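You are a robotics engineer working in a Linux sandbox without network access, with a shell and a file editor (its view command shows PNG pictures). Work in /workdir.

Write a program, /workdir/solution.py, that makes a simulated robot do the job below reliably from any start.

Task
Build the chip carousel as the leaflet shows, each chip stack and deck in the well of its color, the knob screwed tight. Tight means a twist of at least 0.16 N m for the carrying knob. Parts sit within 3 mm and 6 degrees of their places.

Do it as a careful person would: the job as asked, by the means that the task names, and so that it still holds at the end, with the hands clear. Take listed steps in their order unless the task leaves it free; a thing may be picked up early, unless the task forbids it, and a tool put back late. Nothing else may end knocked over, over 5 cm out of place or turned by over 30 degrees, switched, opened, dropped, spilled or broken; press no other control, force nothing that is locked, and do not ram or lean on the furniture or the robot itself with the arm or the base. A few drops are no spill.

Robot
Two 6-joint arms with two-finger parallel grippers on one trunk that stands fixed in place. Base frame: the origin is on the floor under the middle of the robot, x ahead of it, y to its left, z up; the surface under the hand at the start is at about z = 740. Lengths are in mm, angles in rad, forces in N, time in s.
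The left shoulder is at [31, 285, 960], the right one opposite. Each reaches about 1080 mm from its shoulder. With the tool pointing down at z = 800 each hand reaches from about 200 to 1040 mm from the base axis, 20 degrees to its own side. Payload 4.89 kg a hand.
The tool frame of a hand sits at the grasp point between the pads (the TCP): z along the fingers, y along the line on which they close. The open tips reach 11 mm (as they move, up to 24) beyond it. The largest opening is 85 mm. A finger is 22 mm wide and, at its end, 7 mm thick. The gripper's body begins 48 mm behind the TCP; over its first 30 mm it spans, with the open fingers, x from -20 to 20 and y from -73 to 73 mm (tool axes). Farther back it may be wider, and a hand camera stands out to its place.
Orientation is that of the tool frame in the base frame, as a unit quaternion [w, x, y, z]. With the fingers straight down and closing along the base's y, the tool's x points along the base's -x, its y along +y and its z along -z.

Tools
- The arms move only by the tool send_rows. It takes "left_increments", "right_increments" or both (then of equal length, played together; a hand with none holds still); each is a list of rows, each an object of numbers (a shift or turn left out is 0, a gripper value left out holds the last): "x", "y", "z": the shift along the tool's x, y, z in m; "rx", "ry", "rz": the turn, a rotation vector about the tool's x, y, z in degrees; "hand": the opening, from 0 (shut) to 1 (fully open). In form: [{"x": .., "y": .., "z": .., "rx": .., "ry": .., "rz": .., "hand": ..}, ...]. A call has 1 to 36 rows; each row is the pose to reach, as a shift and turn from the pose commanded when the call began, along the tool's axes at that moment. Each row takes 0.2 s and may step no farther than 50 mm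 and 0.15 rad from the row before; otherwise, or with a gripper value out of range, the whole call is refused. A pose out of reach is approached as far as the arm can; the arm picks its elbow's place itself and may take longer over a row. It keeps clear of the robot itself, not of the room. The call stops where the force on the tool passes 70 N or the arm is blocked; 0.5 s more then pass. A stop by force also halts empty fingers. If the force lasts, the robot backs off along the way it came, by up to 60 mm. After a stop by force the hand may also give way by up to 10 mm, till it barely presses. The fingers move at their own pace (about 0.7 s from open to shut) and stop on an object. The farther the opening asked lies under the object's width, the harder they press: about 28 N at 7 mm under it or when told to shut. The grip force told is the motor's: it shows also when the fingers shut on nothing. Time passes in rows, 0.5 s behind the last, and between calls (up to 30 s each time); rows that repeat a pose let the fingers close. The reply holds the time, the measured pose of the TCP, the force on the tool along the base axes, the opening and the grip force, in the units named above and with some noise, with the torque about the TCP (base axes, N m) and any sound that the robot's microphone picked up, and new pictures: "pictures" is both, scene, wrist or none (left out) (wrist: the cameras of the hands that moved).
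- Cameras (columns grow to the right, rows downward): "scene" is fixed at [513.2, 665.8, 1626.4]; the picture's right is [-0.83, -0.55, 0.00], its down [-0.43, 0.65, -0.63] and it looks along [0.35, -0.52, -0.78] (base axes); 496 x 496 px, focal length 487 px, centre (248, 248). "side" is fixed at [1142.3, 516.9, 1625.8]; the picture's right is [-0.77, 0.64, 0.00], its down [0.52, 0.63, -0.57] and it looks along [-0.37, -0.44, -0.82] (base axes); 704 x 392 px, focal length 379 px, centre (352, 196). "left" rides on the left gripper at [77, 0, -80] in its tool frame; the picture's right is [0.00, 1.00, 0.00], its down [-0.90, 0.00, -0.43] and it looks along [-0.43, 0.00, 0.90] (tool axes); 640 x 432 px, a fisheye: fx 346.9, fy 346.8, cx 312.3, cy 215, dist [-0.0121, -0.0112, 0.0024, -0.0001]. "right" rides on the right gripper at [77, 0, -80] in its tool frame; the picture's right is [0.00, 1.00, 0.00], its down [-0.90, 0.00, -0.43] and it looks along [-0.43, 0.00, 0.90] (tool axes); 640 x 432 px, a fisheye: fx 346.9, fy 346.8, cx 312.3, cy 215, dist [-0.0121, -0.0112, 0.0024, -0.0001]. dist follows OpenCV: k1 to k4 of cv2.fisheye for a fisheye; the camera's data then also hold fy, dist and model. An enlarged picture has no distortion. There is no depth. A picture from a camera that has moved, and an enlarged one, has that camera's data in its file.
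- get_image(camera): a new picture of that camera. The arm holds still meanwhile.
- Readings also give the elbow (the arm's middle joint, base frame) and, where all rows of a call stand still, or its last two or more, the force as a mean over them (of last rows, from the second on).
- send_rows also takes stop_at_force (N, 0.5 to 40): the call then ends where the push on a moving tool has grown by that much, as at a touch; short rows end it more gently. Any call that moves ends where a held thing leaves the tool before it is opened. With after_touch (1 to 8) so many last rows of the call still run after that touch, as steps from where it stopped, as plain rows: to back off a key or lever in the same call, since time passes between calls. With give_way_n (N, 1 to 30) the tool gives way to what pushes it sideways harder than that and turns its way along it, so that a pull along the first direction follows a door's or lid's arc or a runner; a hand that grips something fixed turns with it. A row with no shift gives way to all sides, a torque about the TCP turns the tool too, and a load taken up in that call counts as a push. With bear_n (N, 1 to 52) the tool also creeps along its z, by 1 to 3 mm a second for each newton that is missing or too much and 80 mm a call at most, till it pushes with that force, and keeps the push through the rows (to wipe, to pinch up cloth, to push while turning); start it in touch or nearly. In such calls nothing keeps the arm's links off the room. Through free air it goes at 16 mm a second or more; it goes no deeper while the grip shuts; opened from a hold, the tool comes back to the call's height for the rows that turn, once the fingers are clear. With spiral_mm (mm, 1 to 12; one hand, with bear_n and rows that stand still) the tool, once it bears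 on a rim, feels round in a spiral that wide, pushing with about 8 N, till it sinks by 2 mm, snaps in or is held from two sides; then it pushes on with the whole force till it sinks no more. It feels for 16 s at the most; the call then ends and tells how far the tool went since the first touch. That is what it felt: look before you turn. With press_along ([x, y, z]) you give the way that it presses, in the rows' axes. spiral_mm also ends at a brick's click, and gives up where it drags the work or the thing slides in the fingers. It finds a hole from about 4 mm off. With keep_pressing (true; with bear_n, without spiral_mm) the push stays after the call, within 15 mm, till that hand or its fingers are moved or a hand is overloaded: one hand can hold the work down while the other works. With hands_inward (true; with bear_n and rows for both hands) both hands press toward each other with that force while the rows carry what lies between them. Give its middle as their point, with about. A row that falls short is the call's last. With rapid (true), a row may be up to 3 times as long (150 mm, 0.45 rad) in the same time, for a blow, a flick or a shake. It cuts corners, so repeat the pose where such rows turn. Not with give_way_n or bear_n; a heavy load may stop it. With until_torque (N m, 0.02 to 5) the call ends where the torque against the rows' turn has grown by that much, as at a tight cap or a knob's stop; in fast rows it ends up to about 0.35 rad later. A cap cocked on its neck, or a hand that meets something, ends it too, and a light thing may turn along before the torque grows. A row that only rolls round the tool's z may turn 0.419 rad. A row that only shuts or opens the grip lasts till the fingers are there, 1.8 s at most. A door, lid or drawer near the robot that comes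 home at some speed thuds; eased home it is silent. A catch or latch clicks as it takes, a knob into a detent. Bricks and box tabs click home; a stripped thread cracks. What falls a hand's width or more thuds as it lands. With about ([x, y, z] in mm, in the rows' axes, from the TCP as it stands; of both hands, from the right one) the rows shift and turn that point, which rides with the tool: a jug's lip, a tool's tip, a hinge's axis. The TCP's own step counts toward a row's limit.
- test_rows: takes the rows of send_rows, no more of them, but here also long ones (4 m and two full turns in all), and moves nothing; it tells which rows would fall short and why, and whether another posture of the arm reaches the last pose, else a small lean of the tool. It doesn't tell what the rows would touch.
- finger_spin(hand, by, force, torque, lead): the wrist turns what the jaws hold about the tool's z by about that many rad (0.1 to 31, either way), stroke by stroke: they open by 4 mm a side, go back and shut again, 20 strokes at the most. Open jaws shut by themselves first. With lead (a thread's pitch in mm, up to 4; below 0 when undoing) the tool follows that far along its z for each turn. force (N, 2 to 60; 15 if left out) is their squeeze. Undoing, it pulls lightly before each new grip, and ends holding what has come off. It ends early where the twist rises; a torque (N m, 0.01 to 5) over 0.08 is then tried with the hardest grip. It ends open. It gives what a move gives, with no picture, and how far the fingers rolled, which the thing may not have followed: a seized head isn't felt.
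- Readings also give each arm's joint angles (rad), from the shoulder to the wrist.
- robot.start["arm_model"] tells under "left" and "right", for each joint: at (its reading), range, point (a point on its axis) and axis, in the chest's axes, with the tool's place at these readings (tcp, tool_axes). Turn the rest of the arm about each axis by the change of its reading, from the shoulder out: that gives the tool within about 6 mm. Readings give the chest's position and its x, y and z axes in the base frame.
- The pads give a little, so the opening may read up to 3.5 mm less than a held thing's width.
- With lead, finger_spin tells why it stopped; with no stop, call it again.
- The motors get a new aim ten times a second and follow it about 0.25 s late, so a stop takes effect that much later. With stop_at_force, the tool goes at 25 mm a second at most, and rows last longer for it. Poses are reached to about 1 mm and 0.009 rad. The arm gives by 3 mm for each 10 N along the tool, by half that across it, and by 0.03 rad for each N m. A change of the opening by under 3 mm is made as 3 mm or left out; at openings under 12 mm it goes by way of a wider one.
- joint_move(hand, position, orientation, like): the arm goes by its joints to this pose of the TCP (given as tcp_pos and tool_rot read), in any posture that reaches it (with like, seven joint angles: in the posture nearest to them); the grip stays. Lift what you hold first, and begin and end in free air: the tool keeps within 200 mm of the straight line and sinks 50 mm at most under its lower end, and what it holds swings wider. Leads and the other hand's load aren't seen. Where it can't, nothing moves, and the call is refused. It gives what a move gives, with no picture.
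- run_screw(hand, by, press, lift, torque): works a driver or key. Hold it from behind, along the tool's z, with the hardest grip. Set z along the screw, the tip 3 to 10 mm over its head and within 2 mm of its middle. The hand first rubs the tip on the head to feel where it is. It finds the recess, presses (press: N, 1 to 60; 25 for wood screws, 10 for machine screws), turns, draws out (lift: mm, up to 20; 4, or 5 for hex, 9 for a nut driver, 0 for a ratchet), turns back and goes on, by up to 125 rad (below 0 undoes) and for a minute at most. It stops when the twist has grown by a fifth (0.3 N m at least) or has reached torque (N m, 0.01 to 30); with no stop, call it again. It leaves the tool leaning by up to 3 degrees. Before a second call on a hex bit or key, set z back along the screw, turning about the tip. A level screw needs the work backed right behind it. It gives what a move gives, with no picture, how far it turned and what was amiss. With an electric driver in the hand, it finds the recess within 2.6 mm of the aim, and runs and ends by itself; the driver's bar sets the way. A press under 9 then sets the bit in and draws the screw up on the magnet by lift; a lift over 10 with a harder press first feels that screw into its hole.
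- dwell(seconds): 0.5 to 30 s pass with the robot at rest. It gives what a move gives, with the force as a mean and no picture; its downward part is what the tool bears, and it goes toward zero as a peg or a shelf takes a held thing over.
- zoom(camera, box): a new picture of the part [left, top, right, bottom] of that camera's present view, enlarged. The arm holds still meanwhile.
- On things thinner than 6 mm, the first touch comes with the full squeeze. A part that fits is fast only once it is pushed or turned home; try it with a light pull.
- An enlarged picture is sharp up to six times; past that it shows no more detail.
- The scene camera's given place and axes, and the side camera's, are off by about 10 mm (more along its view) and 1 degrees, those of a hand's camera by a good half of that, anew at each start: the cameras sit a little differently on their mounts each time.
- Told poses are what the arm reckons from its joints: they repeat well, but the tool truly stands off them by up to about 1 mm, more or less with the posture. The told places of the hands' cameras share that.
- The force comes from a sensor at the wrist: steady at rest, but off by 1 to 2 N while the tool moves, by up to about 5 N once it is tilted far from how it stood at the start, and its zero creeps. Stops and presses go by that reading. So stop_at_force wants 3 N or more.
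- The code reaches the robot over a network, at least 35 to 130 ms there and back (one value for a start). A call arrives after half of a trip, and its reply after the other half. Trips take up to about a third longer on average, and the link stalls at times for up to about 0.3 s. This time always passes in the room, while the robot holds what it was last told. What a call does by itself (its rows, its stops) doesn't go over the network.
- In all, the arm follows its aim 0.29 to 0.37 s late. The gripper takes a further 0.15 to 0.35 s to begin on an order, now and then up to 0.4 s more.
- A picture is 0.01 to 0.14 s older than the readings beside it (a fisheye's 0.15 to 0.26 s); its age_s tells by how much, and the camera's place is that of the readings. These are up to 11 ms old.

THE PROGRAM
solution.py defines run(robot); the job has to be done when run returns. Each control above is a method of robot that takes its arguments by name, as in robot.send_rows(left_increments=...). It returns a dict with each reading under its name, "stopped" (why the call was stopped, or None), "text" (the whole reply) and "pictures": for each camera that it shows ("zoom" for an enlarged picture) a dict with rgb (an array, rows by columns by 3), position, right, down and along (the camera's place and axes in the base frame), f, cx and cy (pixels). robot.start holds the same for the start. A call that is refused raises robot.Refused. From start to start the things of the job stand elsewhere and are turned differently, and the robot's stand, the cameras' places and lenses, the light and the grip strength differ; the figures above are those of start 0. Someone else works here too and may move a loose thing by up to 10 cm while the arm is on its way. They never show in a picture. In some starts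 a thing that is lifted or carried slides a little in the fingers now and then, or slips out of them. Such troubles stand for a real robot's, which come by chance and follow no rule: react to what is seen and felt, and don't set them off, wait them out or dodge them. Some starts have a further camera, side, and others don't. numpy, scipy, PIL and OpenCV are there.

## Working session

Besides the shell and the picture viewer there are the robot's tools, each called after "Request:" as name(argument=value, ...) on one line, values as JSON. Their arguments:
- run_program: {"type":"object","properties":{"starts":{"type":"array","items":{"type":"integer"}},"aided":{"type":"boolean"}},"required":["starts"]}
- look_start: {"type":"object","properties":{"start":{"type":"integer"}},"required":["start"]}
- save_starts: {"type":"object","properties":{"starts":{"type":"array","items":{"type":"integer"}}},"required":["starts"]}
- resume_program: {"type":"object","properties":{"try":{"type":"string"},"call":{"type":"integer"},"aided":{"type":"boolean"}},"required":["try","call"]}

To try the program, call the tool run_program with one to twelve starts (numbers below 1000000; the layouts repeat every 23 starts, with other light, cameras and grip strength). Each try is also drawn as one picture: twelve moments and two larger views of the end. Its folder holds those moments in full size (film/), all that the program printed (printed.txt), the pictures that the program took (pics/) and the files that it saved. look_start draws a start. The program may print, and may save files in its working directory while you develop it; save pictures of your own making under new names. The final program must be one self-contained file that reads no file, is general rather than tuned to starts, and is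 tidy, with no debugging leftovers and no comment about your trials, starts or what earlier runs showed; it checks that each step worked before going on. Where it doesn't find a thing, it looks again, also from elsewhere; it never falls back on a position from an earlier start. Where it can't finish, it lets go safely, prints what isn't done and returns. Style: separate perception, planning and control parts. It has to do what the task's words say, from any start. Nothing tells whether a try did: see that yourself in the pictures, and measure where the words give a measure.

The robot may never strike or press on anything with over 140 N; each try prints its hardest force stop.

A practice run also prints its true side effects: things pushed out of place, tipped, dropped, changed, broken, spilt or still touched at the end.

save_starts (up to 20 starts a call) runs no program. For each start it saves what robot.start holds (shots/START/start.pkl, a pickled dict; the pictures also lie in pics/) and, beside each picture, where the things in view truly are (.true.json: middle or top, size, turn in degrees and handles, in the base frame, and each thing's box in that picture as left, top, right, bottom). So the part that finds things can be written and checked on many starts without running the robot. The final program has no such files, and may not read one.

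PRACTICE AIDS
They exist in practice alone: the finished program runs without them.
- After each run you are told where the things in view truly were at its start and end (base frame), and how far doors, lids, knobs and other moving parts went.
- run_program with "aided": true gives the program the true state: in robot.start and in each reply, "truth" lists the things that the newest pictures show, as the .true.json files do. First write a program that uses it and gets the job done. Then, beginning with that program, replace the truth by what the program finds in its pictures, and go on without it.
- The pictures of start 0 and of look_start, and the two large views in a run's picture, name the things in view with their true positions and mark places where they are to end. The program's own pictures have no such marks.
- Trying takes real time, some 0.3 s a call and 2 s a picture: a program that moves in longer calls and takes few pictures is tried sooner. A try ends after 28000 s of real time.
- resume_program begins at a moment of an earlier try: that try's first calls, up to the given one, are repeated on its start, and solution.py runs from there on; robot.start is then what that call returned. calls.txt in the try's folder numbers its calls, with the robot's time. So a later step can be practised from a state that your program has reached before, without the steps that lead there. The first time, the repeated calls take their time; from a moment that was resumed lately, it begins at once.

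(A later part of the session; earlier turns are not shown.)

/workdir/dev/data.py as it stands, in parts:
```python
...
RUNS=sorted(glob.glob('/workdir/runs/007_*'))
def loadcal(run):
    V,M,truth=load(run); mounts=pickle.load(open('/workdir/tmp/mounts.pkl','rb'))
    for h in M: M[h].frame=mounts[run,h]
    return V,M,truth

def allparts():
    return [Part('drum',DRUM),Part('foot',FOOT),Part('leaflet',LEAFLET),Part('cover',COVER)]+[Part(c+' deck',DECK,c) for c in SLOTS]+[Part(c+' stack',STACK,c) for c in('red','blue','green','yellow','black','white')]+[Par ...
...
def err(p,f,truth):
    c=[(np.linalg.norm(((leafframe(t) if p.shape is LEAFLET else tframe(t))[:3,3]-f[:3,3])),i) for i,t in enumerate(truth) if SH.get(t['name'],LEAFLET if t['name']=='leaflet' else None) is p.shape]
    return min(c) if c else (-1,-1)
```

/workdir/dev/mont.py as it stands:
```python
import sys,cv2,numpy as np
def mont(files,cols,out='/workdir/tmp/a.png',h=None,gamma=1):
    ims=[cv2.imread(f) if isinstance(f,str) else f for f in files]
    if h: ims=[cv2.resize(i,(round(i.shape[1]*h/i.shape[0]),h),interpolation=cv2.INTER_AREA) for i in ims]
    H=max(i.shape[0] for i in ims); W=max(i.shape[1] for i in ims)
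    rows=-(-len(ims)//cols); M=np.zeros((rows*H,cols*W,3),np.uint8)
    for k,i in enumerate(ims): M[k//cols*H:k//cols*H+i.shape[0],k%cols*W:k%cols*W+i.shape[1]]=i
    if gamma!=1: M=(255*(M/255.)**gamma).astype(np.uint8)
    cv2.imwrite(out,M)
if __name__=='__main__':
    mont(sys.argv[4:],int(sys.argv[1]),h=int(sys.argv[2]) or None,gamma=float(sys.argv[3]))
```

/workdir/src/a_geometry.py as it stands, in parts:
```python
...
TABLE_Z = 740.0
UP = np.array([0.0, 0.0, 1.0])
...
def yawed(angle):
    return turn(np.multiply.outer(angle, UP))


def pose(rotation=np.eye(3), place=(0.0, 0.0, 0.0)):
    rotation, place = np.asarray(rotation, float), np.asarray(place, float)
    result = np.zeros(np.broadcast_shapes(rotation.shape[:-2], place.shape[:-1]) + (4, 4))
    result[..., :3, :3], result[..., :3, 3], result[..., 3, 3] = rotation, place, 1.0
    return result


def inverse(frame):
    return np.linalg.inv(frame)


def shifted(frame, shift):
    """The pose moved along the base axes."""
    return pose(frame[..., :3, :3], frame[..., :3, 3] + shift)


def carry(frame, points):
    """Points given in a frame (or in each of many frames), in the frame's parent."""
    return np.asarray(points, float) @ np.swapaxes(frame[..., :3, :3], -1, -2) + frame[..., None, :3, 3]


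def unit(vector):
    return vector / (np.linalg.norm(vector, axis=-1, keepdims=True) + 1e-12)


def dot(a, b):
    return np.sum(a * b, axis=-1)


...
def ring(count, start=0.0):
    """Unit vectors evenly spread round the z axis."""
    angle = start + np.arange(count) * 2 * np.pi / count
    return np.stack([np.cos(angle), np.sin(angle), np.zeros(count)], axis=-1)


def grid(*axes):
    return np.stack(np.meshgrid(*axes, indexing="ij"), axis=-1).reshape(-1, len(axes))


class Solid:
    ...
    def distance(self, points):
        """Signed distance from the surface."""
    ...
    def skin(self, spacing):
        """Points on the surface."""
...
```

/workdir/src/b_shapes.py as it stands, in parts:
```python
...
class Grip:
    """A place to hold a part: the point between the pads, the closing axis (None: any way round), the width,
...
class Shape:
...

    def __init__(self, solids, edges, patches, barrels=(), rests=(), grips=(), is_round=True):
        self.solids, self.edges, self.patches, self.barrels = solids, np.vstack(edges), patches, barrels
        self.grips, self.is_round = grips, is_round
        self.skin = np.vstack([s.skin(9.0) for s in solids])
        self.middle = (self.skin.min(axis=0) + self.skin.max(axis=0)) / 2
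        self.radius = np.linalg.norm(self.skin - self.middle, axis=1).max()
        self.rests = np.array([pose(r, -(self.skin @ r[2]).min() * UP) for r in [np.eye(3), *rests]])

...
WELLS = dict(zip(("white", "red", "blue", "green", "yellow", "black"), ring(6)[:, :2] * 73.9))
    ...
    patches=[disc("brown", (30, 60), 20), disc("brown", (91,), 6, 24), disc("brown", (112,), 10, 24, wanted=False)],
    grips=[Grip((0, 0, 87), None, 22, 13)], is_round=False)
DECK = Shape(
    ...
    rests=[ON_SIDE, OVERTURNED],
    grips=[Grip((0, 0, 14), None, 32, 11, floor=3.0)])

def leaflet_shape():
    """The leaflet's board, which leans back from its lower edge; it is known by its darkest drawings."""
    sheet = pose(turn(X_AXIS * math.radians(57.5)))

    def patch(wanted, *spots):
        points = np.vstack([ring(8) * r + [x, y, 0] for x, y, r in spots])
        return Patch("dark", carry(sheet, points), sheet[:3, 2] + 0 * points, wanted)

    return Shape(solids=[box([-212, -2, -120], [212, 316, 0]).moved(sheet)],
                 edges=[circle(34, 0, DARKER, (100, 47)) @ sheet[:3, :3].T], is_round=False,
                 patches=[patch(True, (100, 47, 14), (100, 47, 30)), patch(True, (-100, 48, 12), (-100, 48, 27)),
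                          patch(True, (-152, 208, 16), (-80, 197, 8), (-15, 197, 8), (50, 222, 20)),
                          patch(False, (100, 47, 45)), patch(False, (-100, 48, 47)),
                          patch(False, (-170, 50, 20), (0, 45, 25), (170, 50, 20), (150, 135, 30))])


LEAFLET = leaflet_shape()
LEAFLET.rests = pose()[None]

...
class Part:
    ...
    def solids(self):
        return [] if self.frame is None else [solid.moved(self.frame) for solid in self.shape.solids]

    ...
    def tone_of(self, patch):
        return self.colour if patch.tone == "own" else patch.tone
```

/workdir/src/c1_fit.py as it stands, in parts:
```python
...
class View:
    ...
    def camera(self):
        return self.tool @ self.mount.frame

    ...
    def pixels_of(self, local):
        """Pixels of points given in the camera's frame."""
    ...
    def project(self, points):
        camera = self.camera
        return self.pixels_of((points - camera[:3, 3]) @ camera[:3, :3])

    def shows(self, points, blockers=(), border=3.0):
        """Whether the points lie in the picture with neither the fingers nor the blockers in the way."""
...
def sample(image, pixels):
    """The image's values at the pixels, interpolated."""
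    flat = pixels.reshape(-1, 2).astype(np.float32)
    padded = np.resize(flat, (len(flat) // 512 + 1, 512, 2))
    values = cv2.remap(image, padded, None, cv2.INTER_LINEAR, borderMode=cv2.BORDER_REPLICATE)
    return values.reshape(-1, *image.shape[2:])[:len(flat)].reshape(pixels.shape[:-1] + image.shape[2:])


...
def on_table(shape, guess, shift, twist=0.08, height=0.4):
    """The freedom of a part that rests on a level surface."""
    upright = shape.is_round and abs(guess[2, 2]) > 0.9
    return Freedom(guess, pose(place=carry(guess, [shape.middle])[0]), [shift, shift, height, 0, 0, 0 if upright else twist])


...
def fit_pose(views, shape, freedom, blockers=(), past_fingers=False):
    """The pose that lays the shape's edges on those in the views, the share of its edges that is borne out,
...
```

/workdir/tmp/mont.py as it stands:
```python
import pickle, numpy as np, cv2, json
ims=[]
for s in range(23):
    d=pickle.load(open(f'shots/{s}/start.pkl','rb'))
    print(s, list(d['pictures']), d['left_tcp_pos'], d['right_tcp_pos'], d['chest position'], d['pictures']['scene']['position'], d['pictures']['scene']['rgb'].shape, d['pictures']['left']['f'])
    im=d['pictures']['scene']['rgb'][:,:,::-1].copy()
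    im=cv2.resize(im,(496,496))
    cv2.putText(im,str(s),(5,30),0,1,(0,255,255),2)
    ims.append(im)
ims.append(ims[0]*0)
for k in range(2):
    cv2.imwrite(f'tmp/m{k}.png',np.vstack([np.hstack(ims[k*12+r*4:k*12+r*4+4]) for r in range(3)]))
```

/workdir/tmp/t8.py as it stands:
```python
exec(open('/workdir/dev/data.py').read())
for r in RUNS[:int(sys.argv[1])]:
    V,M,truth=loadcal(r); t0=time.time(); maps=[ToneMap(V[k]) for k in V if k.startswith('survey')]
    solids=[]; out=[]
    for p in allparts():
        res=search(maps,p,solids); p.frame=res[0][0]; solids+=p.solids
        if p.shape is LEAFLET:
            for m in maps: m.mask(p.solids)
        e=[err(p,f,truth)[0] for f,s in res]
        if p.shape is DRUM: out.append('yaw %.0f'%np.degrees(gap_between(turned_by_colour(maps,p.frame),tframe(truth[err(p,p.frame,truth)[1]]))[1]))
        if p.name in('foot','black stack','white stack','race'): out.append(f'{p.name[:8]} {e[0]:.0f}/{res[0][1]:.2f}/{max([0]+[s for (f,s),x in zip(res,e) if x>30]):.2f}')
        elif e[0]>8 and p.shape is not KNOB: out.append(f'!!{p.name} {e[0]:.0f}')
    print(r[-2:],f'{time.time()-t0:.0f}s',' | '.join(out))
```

View /workdir/tmp/a.png

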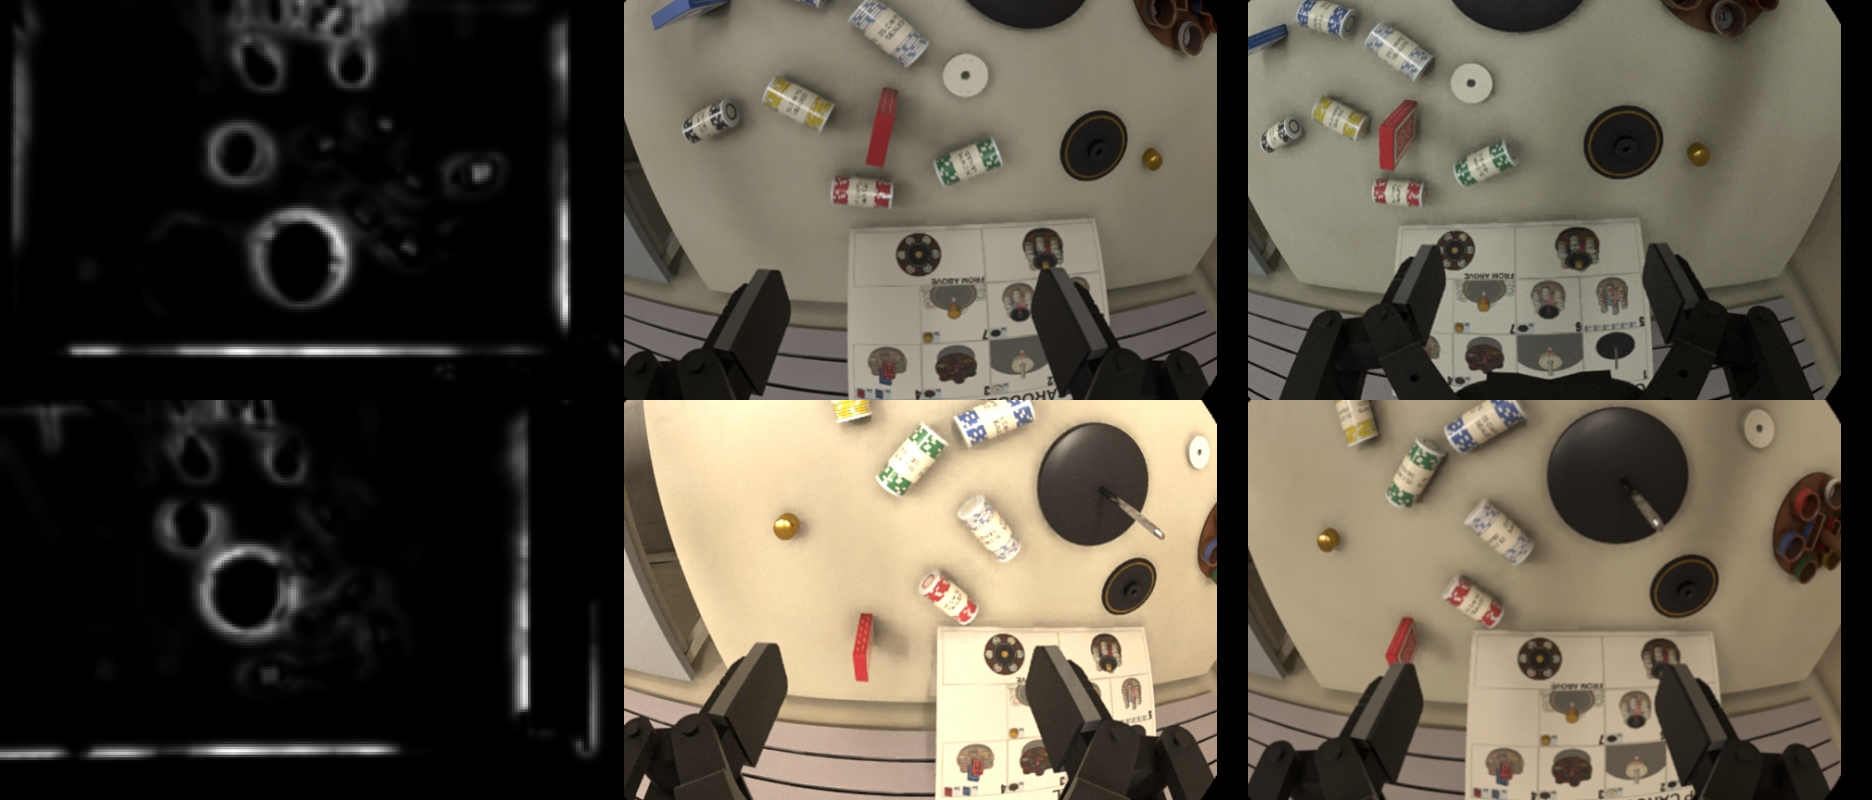

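```bash
cd /workdir && cat > src/c2_find.py <<'E'


# A tone is a range of brightness, redness and blueness, each as a log ratio to the table round about.
TONES = {
    "red": ((-0.8, 0.14, -0.08), (1.0, 2.0, 0.4)),
    "blue": ((-0.7, -0.6, 0.19), (1.0, -0.05, 1.0)),
    "green": ((-0.9, -1.0, -0.35), (0.5, -0.09, 0.08)),
    "yellow": ((-0.5, -0.06, -1.5), (1.0, 0.12, -0.12)),
    "white": ((-0.3, -0.1, 0.07), (1.0, 0.04, 0.22)),
    "black": ((-3.0, -0.08, -0.05), (-0.28, 0.08, 0.2)),
    "gold": ((-0.7, 0.09, -1.5), (0.6, 0.35, -0.3)),
    "brown": ((-3.0, 0.12, -0.5), (-0.35, 0.7, 0.05)),
    "light": ((0.12, -0.06, -0.03), (1.0, 0.04, 0.1)),
    "paper": ((0.0, -0.06, -0.06), (1.0, 0.06, 0.08)),
    "plain": ((-0.3, -0.05, -0.05), (0.15, 0.05, 0.05)),
    "dark": ((-3.0, -2.0, -2.0), (-0.4, 2.0, 2.0)),
}
# The way in which each well's colour differs from the drum's wood, in redness and blueness.
WELL_HUES = {"white": (-0.4, 0.3), "red": (1.0, 0.1), "blue": (-0.4, 1.0), "green": (-1.0, -0.2),
             "yellow": (0.0, -1.0), "black": (0.0, 0.0)}
WORK_AREA = np.array([[330.0, -600.0], [1200.0, 780.0]])


def tints(view):
    """Brightness, redness and blueness of each pixel, against the bare table near it."""
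    def split(log):
        return np.stack([log.max(axis=-1), log[..., 0] - log[..., 1], log[..., 2] - log[..., 1]], axis=-1)

    rgb = cv2.GaussianBlur(view.rgb.astype(np.float32), (0, 0), 0.8)
    spots = grid(np.arange(450, 1000, 12.0), np.arange(-450, 650, 12.0), [TABLE_Z])
    spots = spots[view.shows(spots)]
    shown = sample(rgb, view.project(spots)) if len(spots) > 50 else rgb[::8, ::8].reshape(-1, 3)
    log = np.log(rgb / np.percentile(shown, 60, axis=0).astype(np.float32) + 0.08) - math.log(1.08)
    log = np.where(rgb > 247, log.max(axis=-1, keepdims=True), log)  # a clipped channel is brighter than it reads
    small, table = cv2.resize(log, None, fx=0.125, fy=0.125, interpolation=cv2.INTER_AREA), 0.0
    for limit, width in ((0.45, 8), (0.2, 5), (0.12, 4)):
        bare = (np.abs(split(small - table)) < [limit, 0.05, 0.06]).all(axis=-1).astype(np.float32)
        table = (cv2.GaussianBlur(small * bare[..., None], (0, 0), width)
                 / (cv2.GaussianBlur(bare, (0, 0), width)[..., None] + 1e-3))
    return split(log - cv2.resize(np.maximum(table, -0.25), tuple(view.size)))


class ToneMap:
    """Where a view shows each tone, and which of its pixels count: not the fingers', nor those of masked solids."""

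    def __init__(self, view, masked=()):
        self.view, values = view, tints(view)
        self.shows = {name: cv2.GaussianBlur(cv2.inRange(values, *span).astype(np.float32) / 255, (0, 0), 1.3)
                      for name, span in TONES.items()}
        self.shows.update(redness=values[..., 1], blueness=values[..., 2])
        self.counts = np.pad(np.ones(view.size[::-1] - 4, np.uint8), 2)
        self.mask([*view.fingers, *masked])

    def mask(self, solids):
        for solid in solids:
            local = carry(inverse(self.view.camera), solid.skin(max(solid.half) / 3))
            if (local[:, 2] > 5).any():
                outline = cv2.convexHull(np.rint(self.view.pixels_of(local[local[:, 2] > 5])).astype(np.int32))
                cv2.fillConvexPoly(self.counts, outline, 0)

    def lookup(self, points):
        """The points' pixels (rows, columns), how much each counts, and the direction from it to the camera."""
        u, v = np.moveaxis(np.clip(self.view.project(points) + 0.5, 0, self.view.size - 1).astype(int), -1, 0)
        way = (self.view.eye - points).astype(np.float32)
        return (v, u), self.counts[v, u] * np.minimum(350.0 ** 2 / dot(way, way), 1.5), unit(way)


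def tone_share(maps, tone, points):
    """How much the views, taken together, show a tone at each point."""
    seen = [(m.shows[tone], *m.lookup(points)) for m in maps]
    return sum(image[at] * weight for image, at, weight, _ in seen) / (sum(s[2] for s in seen) + 0.1)


class Overhead:
    """The views' tones laid onto level planes, so that a part can be tried at all spots of an area at once."""

    def __init__(self, maps, part, area):
        self.maps, self.part, self.cell = maps, part, float(np.clip(part.shape.radius / 8, 4, 8))
        self.margin = int(max(np.linalg.norm(p.points, axis=1).max() for p in part.shape.patches) / self.cell) + 2
        self.counts = ((area[1] - area[0]) / self.cell).astype(int) + 1
        axes = [low + self.cell * np.arange(-self.margin, n + self.margin) for low, n in zip(area[0], self.counts)]
        self.plane = grid(*axes, [TABLE_Z]).reshape(len(axes[0]), -1, 3)
        self.spots = self.window(self.plane, 0, 0).reshape(-1, 3)
        self.level, self.layer = lru_cache(None)(self.level), lru_cache(None)(self.layer)

    def window(self, layer, x, y):
        return layer[self.margin + x:, self.margin + y:][:self.counts[0], :self.counts[1]]

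    def level(self, z):
        return [m.lookup(self.plane + z * self.cell * UP) for m in self.maps]

    def layer(self, tone, z, normal):
        """Weighted hits of a tone, and the weights, for a surface with that normal all over a level plane."""
        hits = weights = 0
        for tones, (at, weight, way) in zip(self.maps, self.level(z)):
            if any(normal):
                weight = weight * np.clip(way @ (3 * unit(np.float32(normal))) - 0.5, 0, 1)
            hits, weights = hits + weight * tones.shows[tone][at], weights + weight
        return np.stack([hits, weights], axis=-1)

    def likeness(self, attitude):
        """From 0 to 1 at each spot: how well the views agree with the part's patches, the part so posed there."""
        logs = []
        for patch in self.part.shape.patches:
            cells = np.rint(carry(attitude, patch.points) / self.cell).astype(int)
            normals = np.rint(1.2 * patch.normals @ attitude[:3, :3].T).astype(int)
            sums = sum(self.window(self.layer(self.part.tone_of(patch), z, tuple(normal)), x, y)
                       for (x, y, z), normal in zip(cells, normals) if normal[2] >= 0) / len(cells)
            hits = sums[..., 0] if patch.wanted else sums[..., 1] - sums[..., 0]
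            logs.append(np.log(np.maximum(hits, 0) / (sums[..., 1] + 0.03) + 0.01))
        return np.exp(np.mean(logs, axis=0)).ravel()


def turned_rests(shape, rests):
    """The resting attitudes, each turned to all the headings that look different."""
    step = math.radians(np.clip(900 / shape.radius, 5, 15))
    return [pose(yawed(yaw)) @ rest for rest in rests for yaw in
            ([0.0] if shape.is_round and abs(rest[2, 2]) > 0.99 else np.arange(0, shape.period, step))]


def search(maps, part, attitudes, solids, area=WORK_AREA):
    """The likeliest poses of a part in an area, best first, each with its likeness; none lies in the solids."""
    overhead, shape, found = Overhead(maps, part, area), part.shape, []
    core = np.vstack([shape.middle, (shape.middle + 3 * shape.skin[::len(shape.skin) // 12]) / 4])
    scores = np.array([overhead.likeness(attitude) for attitude in attitudes])
    axes = np.array(attitudes)[:, :3, 2]
    for _ in range(150):
        attitude, spot = np.unravel_index(scores.argmax(), scores.shape)
        frame, score = shifted(attitudes[attitude], overhead.spots[spot]), scores[attitude, spot]
        if len(found) == 4 or score < 0.3:
            break
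        is_free = all(solid.distance(carry(frame, core)).min() > -2 for solid in solids)
        found += [(frame, score)] * is_free
        near = np.linalg.norm(overhead.spots - overhead.spots[spot], axis=1) < (25 if is_free else 10)
        scores[np.ix_(axes @ axes[attitude] > 0.8, near)] = 0
    return found


def turned_by_colour(maps, frame):
    """The drum's pose, turned so that its wells' colours lie where the views show them."""
    frames = frame @ pose(yawed(np.radians(np.arange(0, 360, 3))))
    scores = 0
    for colour, at in WELLS.items():
        points = carry(frames, np.vstack([ring(8) * r + [*at, z] for r, z in ((6, 20), (14, 30))]))
        hues = [tone_share(maps, hue, points).mean(axis=1) for hue in ("redness", "blueness")]
        scores += np.dot(WELL_HUES[colour], hues)
    return frames[scores.argmax()]


def label_lead(view, frame):
    """Above 0 where a stack's label reads upright in its frame: of the two lines, the upper is the longer."""
    eye = carry(inverse(frame), [view.eye])[0]
    around = ring(240, math.atan2(eye[1], eye[0]) - np.pi / 3)[:80] * 19.6
    points = carry(frame, np.vstack([around + z * UP for z in (2, 3, 4, 5, 6, -2, -3, -4, -5, -6, 11, -11)]))
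    if not view.shows(points).all():
        return 0.0
    tone = sample(view.tone, view.project(points)).sum(axis=-1).reshape(12, 80)
    ink = np.maximum(0.97 - tone[:10] / tone[10:].min(axis=0), 0).reshape(2, 5, 80).mean(axis=1)
    upper, lower = sum(np.roll(ink, k, axis=1) for k in range(22)).min(axis=1) / (22 * ink.mean() + 1e-6)
    return upper - lower
E
python - <<'E'
s=open('src/b_shapes.py').read()
s=s.replace("grips=(), is_round=True):","grips=(), is_round=True, period=np.pi):").replace("self.grips, self.is_round = grips, is_round","self.grips, self.is_round, self.period = grips, is_round, period")
s=s.replace("grips=[Grip((0, 0, 87), None, 22, 13)], is_round=False)","grips=[Grip((0, 0, 87), None, 22, 13)], is_round=False, period=0.01)")
s=s.replace("@ sheet[:3, :3].T], is_round=False,","@ sheet[:3, :3].T], is_round=False, period=np.pi / 3,")
s=s.replace("LEAFLET.rests = pose()[None]","LEAFLET.rests = pose(yawed(-2 * np.pi / 3))[None]")
s=s.replace("floor=3.0)])","floor=3.0)], period=2 * np.pi)")
open('src/b_shapes.py','w').write(s)
s=open('tmp/t8.py').read()
s=s.replace("search(maps,p,solids)","search(maps,p,turned_rests(p.shape,p.shape.rests),solids)").replace("e[0]>8","e[0]>9")
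open('tmp/t8.py','w').write(s)
E
python tmp/t8.py 12
```

```text
bash:  2318 Killed                     python tmp/t8.py 12
```

```bash
cd /workdir && python - <<'E'
s=open('src/c2_find.py').read()
a=s.index('    def lookup('); b=s.index('class Overhead')
s=s[:a]+'''    def lookup(self, points):
        """The points' pixels as flat indices, and how much each counts."""
        u, v = np.moveaxis(np.clip(self.view.project(points) + 0.5, 0, self.view.size - 1).astype(np.int32), -1, 0)
        way = (self.view.eye - points).astype(np.float32)
        return v * int(self.view.size[0]) + u, self.counts[v, u] * np.minimum(350.0 ** 2 / dot(way, way), 1.5)


def tone_share(maps, tone, points):
    """How much the views, taken together, show a tone at each point."""
    seen = [(m.shows[tone], *m.lookup(points)) for m in maps]
    return sum(image.take(at) * weight for image, at, weight in seen) / (sum(s[2] for s in seen) + 0.1)


'''+s[b:]
a=s.index('        self.level, self.layer'); b=s.index('    def likeness(')
s=s[:a]+'''        self.ways = [unit(m.view.eye - self.plane - 30 * UP).astype(np.float32) for m in maps]
        self.levels, self.layers = {}, {}

    def window(self, layer, x, y):
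        return layer[self.margin + x:, self.margin + y:][:self.counts[0], :self.counts[1]]

    def layer(self, tone, z, normal):
        """Weighted hits of a tone, and the weights, for a surface with that normal all over a level plane."""
        if z not in self.levels:
            self.levels[z] = [m.lookup(self.plane + z * self.cell * UP) for m in self.maps]
        if (tone, z, normal) not in self.layers:
            hits = weights = 0
            for tones, way, (at, weight) in zip(self.maps, self.ways, self.levels[z]):
                if any(normal):
                    weight = weight * np.clip(way @ (3 * unit(np.float32(normal))) - 0.5, 0, 1)
                hits, weights = hits + weight * tones.shows[tone].take(at), weights + weight
            self.layers[tone, z, normal] = np.stack([hits, weights], axis=-1)
        return self.layers[tone, z, normal]

'''+s[b:]
open('src/c2_find.py','w').write(s)
s=open('tmp/t8.py').read()
s=s.replace("res=search(","t1=time.time(); res=search(").replace("        if p.shape is LEAFLET:","        if r==RUNS[0]: print(p.name,round(time.time()-t1,1),end='; ')\n        if p.shape is LEAFLET:")
open('tmp/t8.py','w').write(s)
E
free -m; /usr/bin/time -v python tmp/t8.py 12 2>&1 | grep -v '^\s' ; python tmp/t8.py 12
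```

```text
               total        used        free      shared  buff/cache   available
Mem:            3984         282        3799          13          53        3701
Swap:              0           0           0
bash: line 97: /usr/bin/time: No such file or directory
drum 0.1; foot 0.1; leaflet 1.2; cover 0.1; blue deck 0.7; red deck 0.8; red stack 1.0; blue stack 1.0; green stack 0.9; yellow stack 1.0; black stack 0.9; white stack 0.9; race 0.1; knob 1.4; 24 11s yaw 1 | foot 2/0.94/0.00 | black st 6/0.64/0.50 | white st 5/0.81/0.00 | race 1/0.93/0.66
25 10s yaw 2 | foot 1/0.95/0.00 | black st 2/0.69/0.48 | white st 3/0.77/0.00 | race 2/0.98/0.55
26 11s yaw 2 | foot 2/0.95/0.00 | black st 2/0.69/0.57 | white st 2/0.75/0.44 | race 3/0.95/0.60
27 10s yaw 1 | foot 1/0.91/0.00 | black st 3/0.70/0.51 | white st 2/0.75/0.46 | race 2/0.93/0.55
28 11s yaw 1 | foot 2/0.96/0.00 | black st 2/0.73/0.47 | white st 3/0.73/0.00 | race 2/0.91/0.60
29 10s yaw 1 | foot 2/0.95/0.00 | black st 1/0.72/0.56 | white st 3/0.82/0.00 | race 3/0.97/0.58
30 10s yaw 1 | foot 4/0.88/0.79 | black st 4/0.66/0.53 | white st 4/0.69/0.00 | race 2/0.92/0.57
31 10s yaw 1 | foot 4/0.94/0.00 | !!cover 9 | !!green stack 10 | black st 2/0.71/0.48 | white st 4/0.78/0.00 | race 3/0.95/0.58
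32 10s yaw 0 | foot 5/0.95/0.77 | black st 3/0.66/0.50 | white st 2/0.76/0.00 | race 1/0.97/0.61
38 9s yaw 1 | foot 6/0.93/0.00 | black st 1/0.66/0.49 | white st 4/0.77/0.00 | race 2/0.95/0.62
40 10s yaw 2 | foot 4/0.93/0.72 | black st 3/0.65/0.50 | white st 1/0.69/0.00 | race 5/0.87/0.60
41 9s yaw 5 | foot 6/0.88/0.68 | black st 1/0.65/0.48 | white st 3/0.76/0.00 | race 3/0.96/0.56
```

```bash
cd /workdir && cat >> src/c2_find.py <<'E'


def identify(maps, part, solids, area=WORK_AREA, attitudes=None):
    """The part's pose in an area where both its tones and its edges bear it out, or None."""
    shape, best, best_merit = part.shape, None, 0.0
    found = search(maps, part, turned_rests(shape, shape.rests) if attitudes is None else attitudes, solids, area)
    for frame, score in [f for f in found if f[1] > max(0.5, 0.8 * found[0][1])]:
        if shape is DRUM:
            frame = turned_by_colour(maps, frame)
        points = carry(frame, shape.skin[::len(shape.skin) // 20])
        views = sorted((m.view for m in maps),
                       key=lambda v: -v.shows(points, solids).mean() / np.linalg.norm(v.eye - points[0]))[:3]
        frame, support, count = fit_pose(views, shape, on_table(shape, frame, 4, min(0.12, 8 / shape.radius)), solids)
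        merit = score * support * (1.15 if frame[2, 2] > 0.9 and shape is KNOB else 1.0)
        if support > 0.35 and count > 25 and merit > best_merit:
            best, best_merit = frame, merit
    LOG.append((score if found else 0, best_merit))
    return best
LOG=[]
E
cat > tmp/t8.py <<'E'
exec(open('/workdir/dev/data.py').read())
W={}
for r in RUNS[:int(sys.argv[1])]:
    V,M,truth=loadcal(r); t0=time.time(); maps=[ToneMap(V[k]) for k in V if k.startswith('survey')]
    solids=[]; out=[]; P=allparts()
    for p in P:
        p.frame=identify(maps,p,solids); solids+=p.solids
        if p.shape is LEAFLET:
            for m in maps: m.mask(p.solids)
        out.append(f'{p.name[:7]} {err(p,p.frame,truth)[0]:.1f}/{LOG[-1][1]:.2f}' if p.frame is not None else '!!'+p.name)
    print(r[-2:],f'{time.time()-t0:.0f}s','|'.join(out))
E
python tmp/t8.py 12
```

```text
24 12s drum 1.5/0.34|foot 1.5/0.69|leaflet 1.5/0.68|cover 1.8/0.41|blue de 8.6/0.38|red dec 1.2/0.61|red sta 2.0/0.37|blue st 0.9/0.31|green s 0.6/0.47|yellow  0.7/0.36|black s 1.3/0.37|white s 2.2/0.35|race 0.6/0.65|knob 1.3/0.55
25 14s drum 0.3/0.42|foot 0.9/0.76|leaflet 2.7/0.75|cover 0.5/0.60|blue de 1.7/0.45|red dec 1.9/0.41|red sta 0.6/0.46|blue st 0.2/0.49|green s 2.4/0.49|yellow  1.5/0.39|black s 0.9/0.49|white s 1.8/0.45|race 0.6/0.76|knob 0.4/0.67
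26 13s drum 1.0/0.32|foot 0.8/0.54|leaflet 1.5/0.61|cover 0.7/0.47|blue de 1.4/0.42|red dec 0.6/0.47|red sta 0.6/0.42|blue st 0.5/0.37|green s 1.1/0.47|yellow  0.6/0.43|black s 0.1/0.38|white s 1.1/0.36|race 0.6/0.90|knob 1.0/0.63
27 12s drum 0.9/0.38|foot 0.3/0.66|leaflet 0.9/0.55|cover 0.8/0.43|blue de 2.2/0.45|red dec 0.4/0.57|red sta 0.5/0.42|blue st 1.4/0.40|green s 0.6/0.45|yellow  1.0/0.41|black s 0.3/0.34|white s 0.8/0.36|race 0.5/0.84|knob 1.2/0.63
28 12s drum 1.9/0.46|foot 0.5/0.69|leaflet 1.7/0.67|cover 1.0/0.54|blue de 1.3/0.48|red dec 2.1/0.49|red sta 1.2/0.47|blue st 1.7/0.36|green s 1.0/0.50|yellow  0.7/0.43|black s 2.3/0.33|white s 1.8/0.38|race 0.9/0.74|knob 0.4/0.56
29 12s drum 1.0/0.37|foot 0.9/0.60|leaflet 2.4/0.54|cover 2.0/0.39|blue de 0.9/0.48|red dec 0.6/0.61|red sta 0.8/0.44|blue st 0.5/0.50|green s 1.1/0.37|yellow  0.9/0.36|black s 1.1/0.39|white s 1.5/0.37|race 1.2/0.72|knob 0.6/0.61
30 13s drum 1.3/0.43|foot 2.0/0.65|leaflet 3.8/0.82|cover 1.1/0.46|blue de 1.6/0.55|red dec 0.8/0.40|red sta 1.7/0.51|blue st 1.7/0.41|green s 0.7/0.39|yellow  1.4/0.44|black s 1.0/0.36|white s 0.7/0.34|race 1.3/0.70|knob 2.1/0.59
31 13s drum 2.0/0.29|foot 3.0/0.50|leaflet 4.3/0.57|cover 2.2/0.33|blue de 1.4/0.34|red dec 3.4/0.37|red sta 1.2/0.34|blue st 1.4/0.35|green s 7.4/0.36|yellow  0.5/0.33|black s 1.8/0.30|white s 1.3/0.33|race 0.3/0.48|knob 1.5/0.46
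32 12s drum 0.7/0.44|foot 0.9/0.78|leaflet 9.4/0.50|cover 0.9/0.59|blue de 2.2/0.54|red dec 0.7/0.61|red sta 0.8/0.45|blue st 1.5/0.48|green s 1.4/0.51|yellow  1.1/0.46|black s 1.3/0.37|white s 0.1/0.46|race 0.6/0.94|knob 0.8/0.62
38 13s drum 1.5/0.32|foot 1.3/0.53|leaflet 2.0/0.78|cover 1.5/0.39|blue de 1.6/0.40|red dec 2.1/0.51|red sta 1.5/0.35|blue st 2.0/0.41|green s 1.4/0.47|yellow  1.7/0.39|black s 2.3/0.35|white s 2.2/0.36|race 1.2/0.78|knob 2.0/0.60
40 13s !!drum|foot 1.9/0.45|leaflet 1.0/0.55|!!cover|blue de 1.4/0.40|red dec 0.9/0.48|red sta 1.2/0.39|blue st 4.0/0.31|green s 2.6/0.41|yellow  0.4/0.29|black s 2.4/0.32|white s 1.7/0.39|race 1.7/0.34|knob 1.8/0.41
41 13s drum 1.7/0.41|foot 1.3/0.57|leaflet 1.7/0.84|cover 2.5/0.43|blue de 3.4/0.39|red dec 0.8/0.58|red sta 1.6/0.30|blue st 0.6/0.32|green s 1.7/0.38|yellow  1.0/0.32|black s 0.8/0.33|white s 2.5/0.30|race 1.5/0.71|knob 0.2/0.46
```

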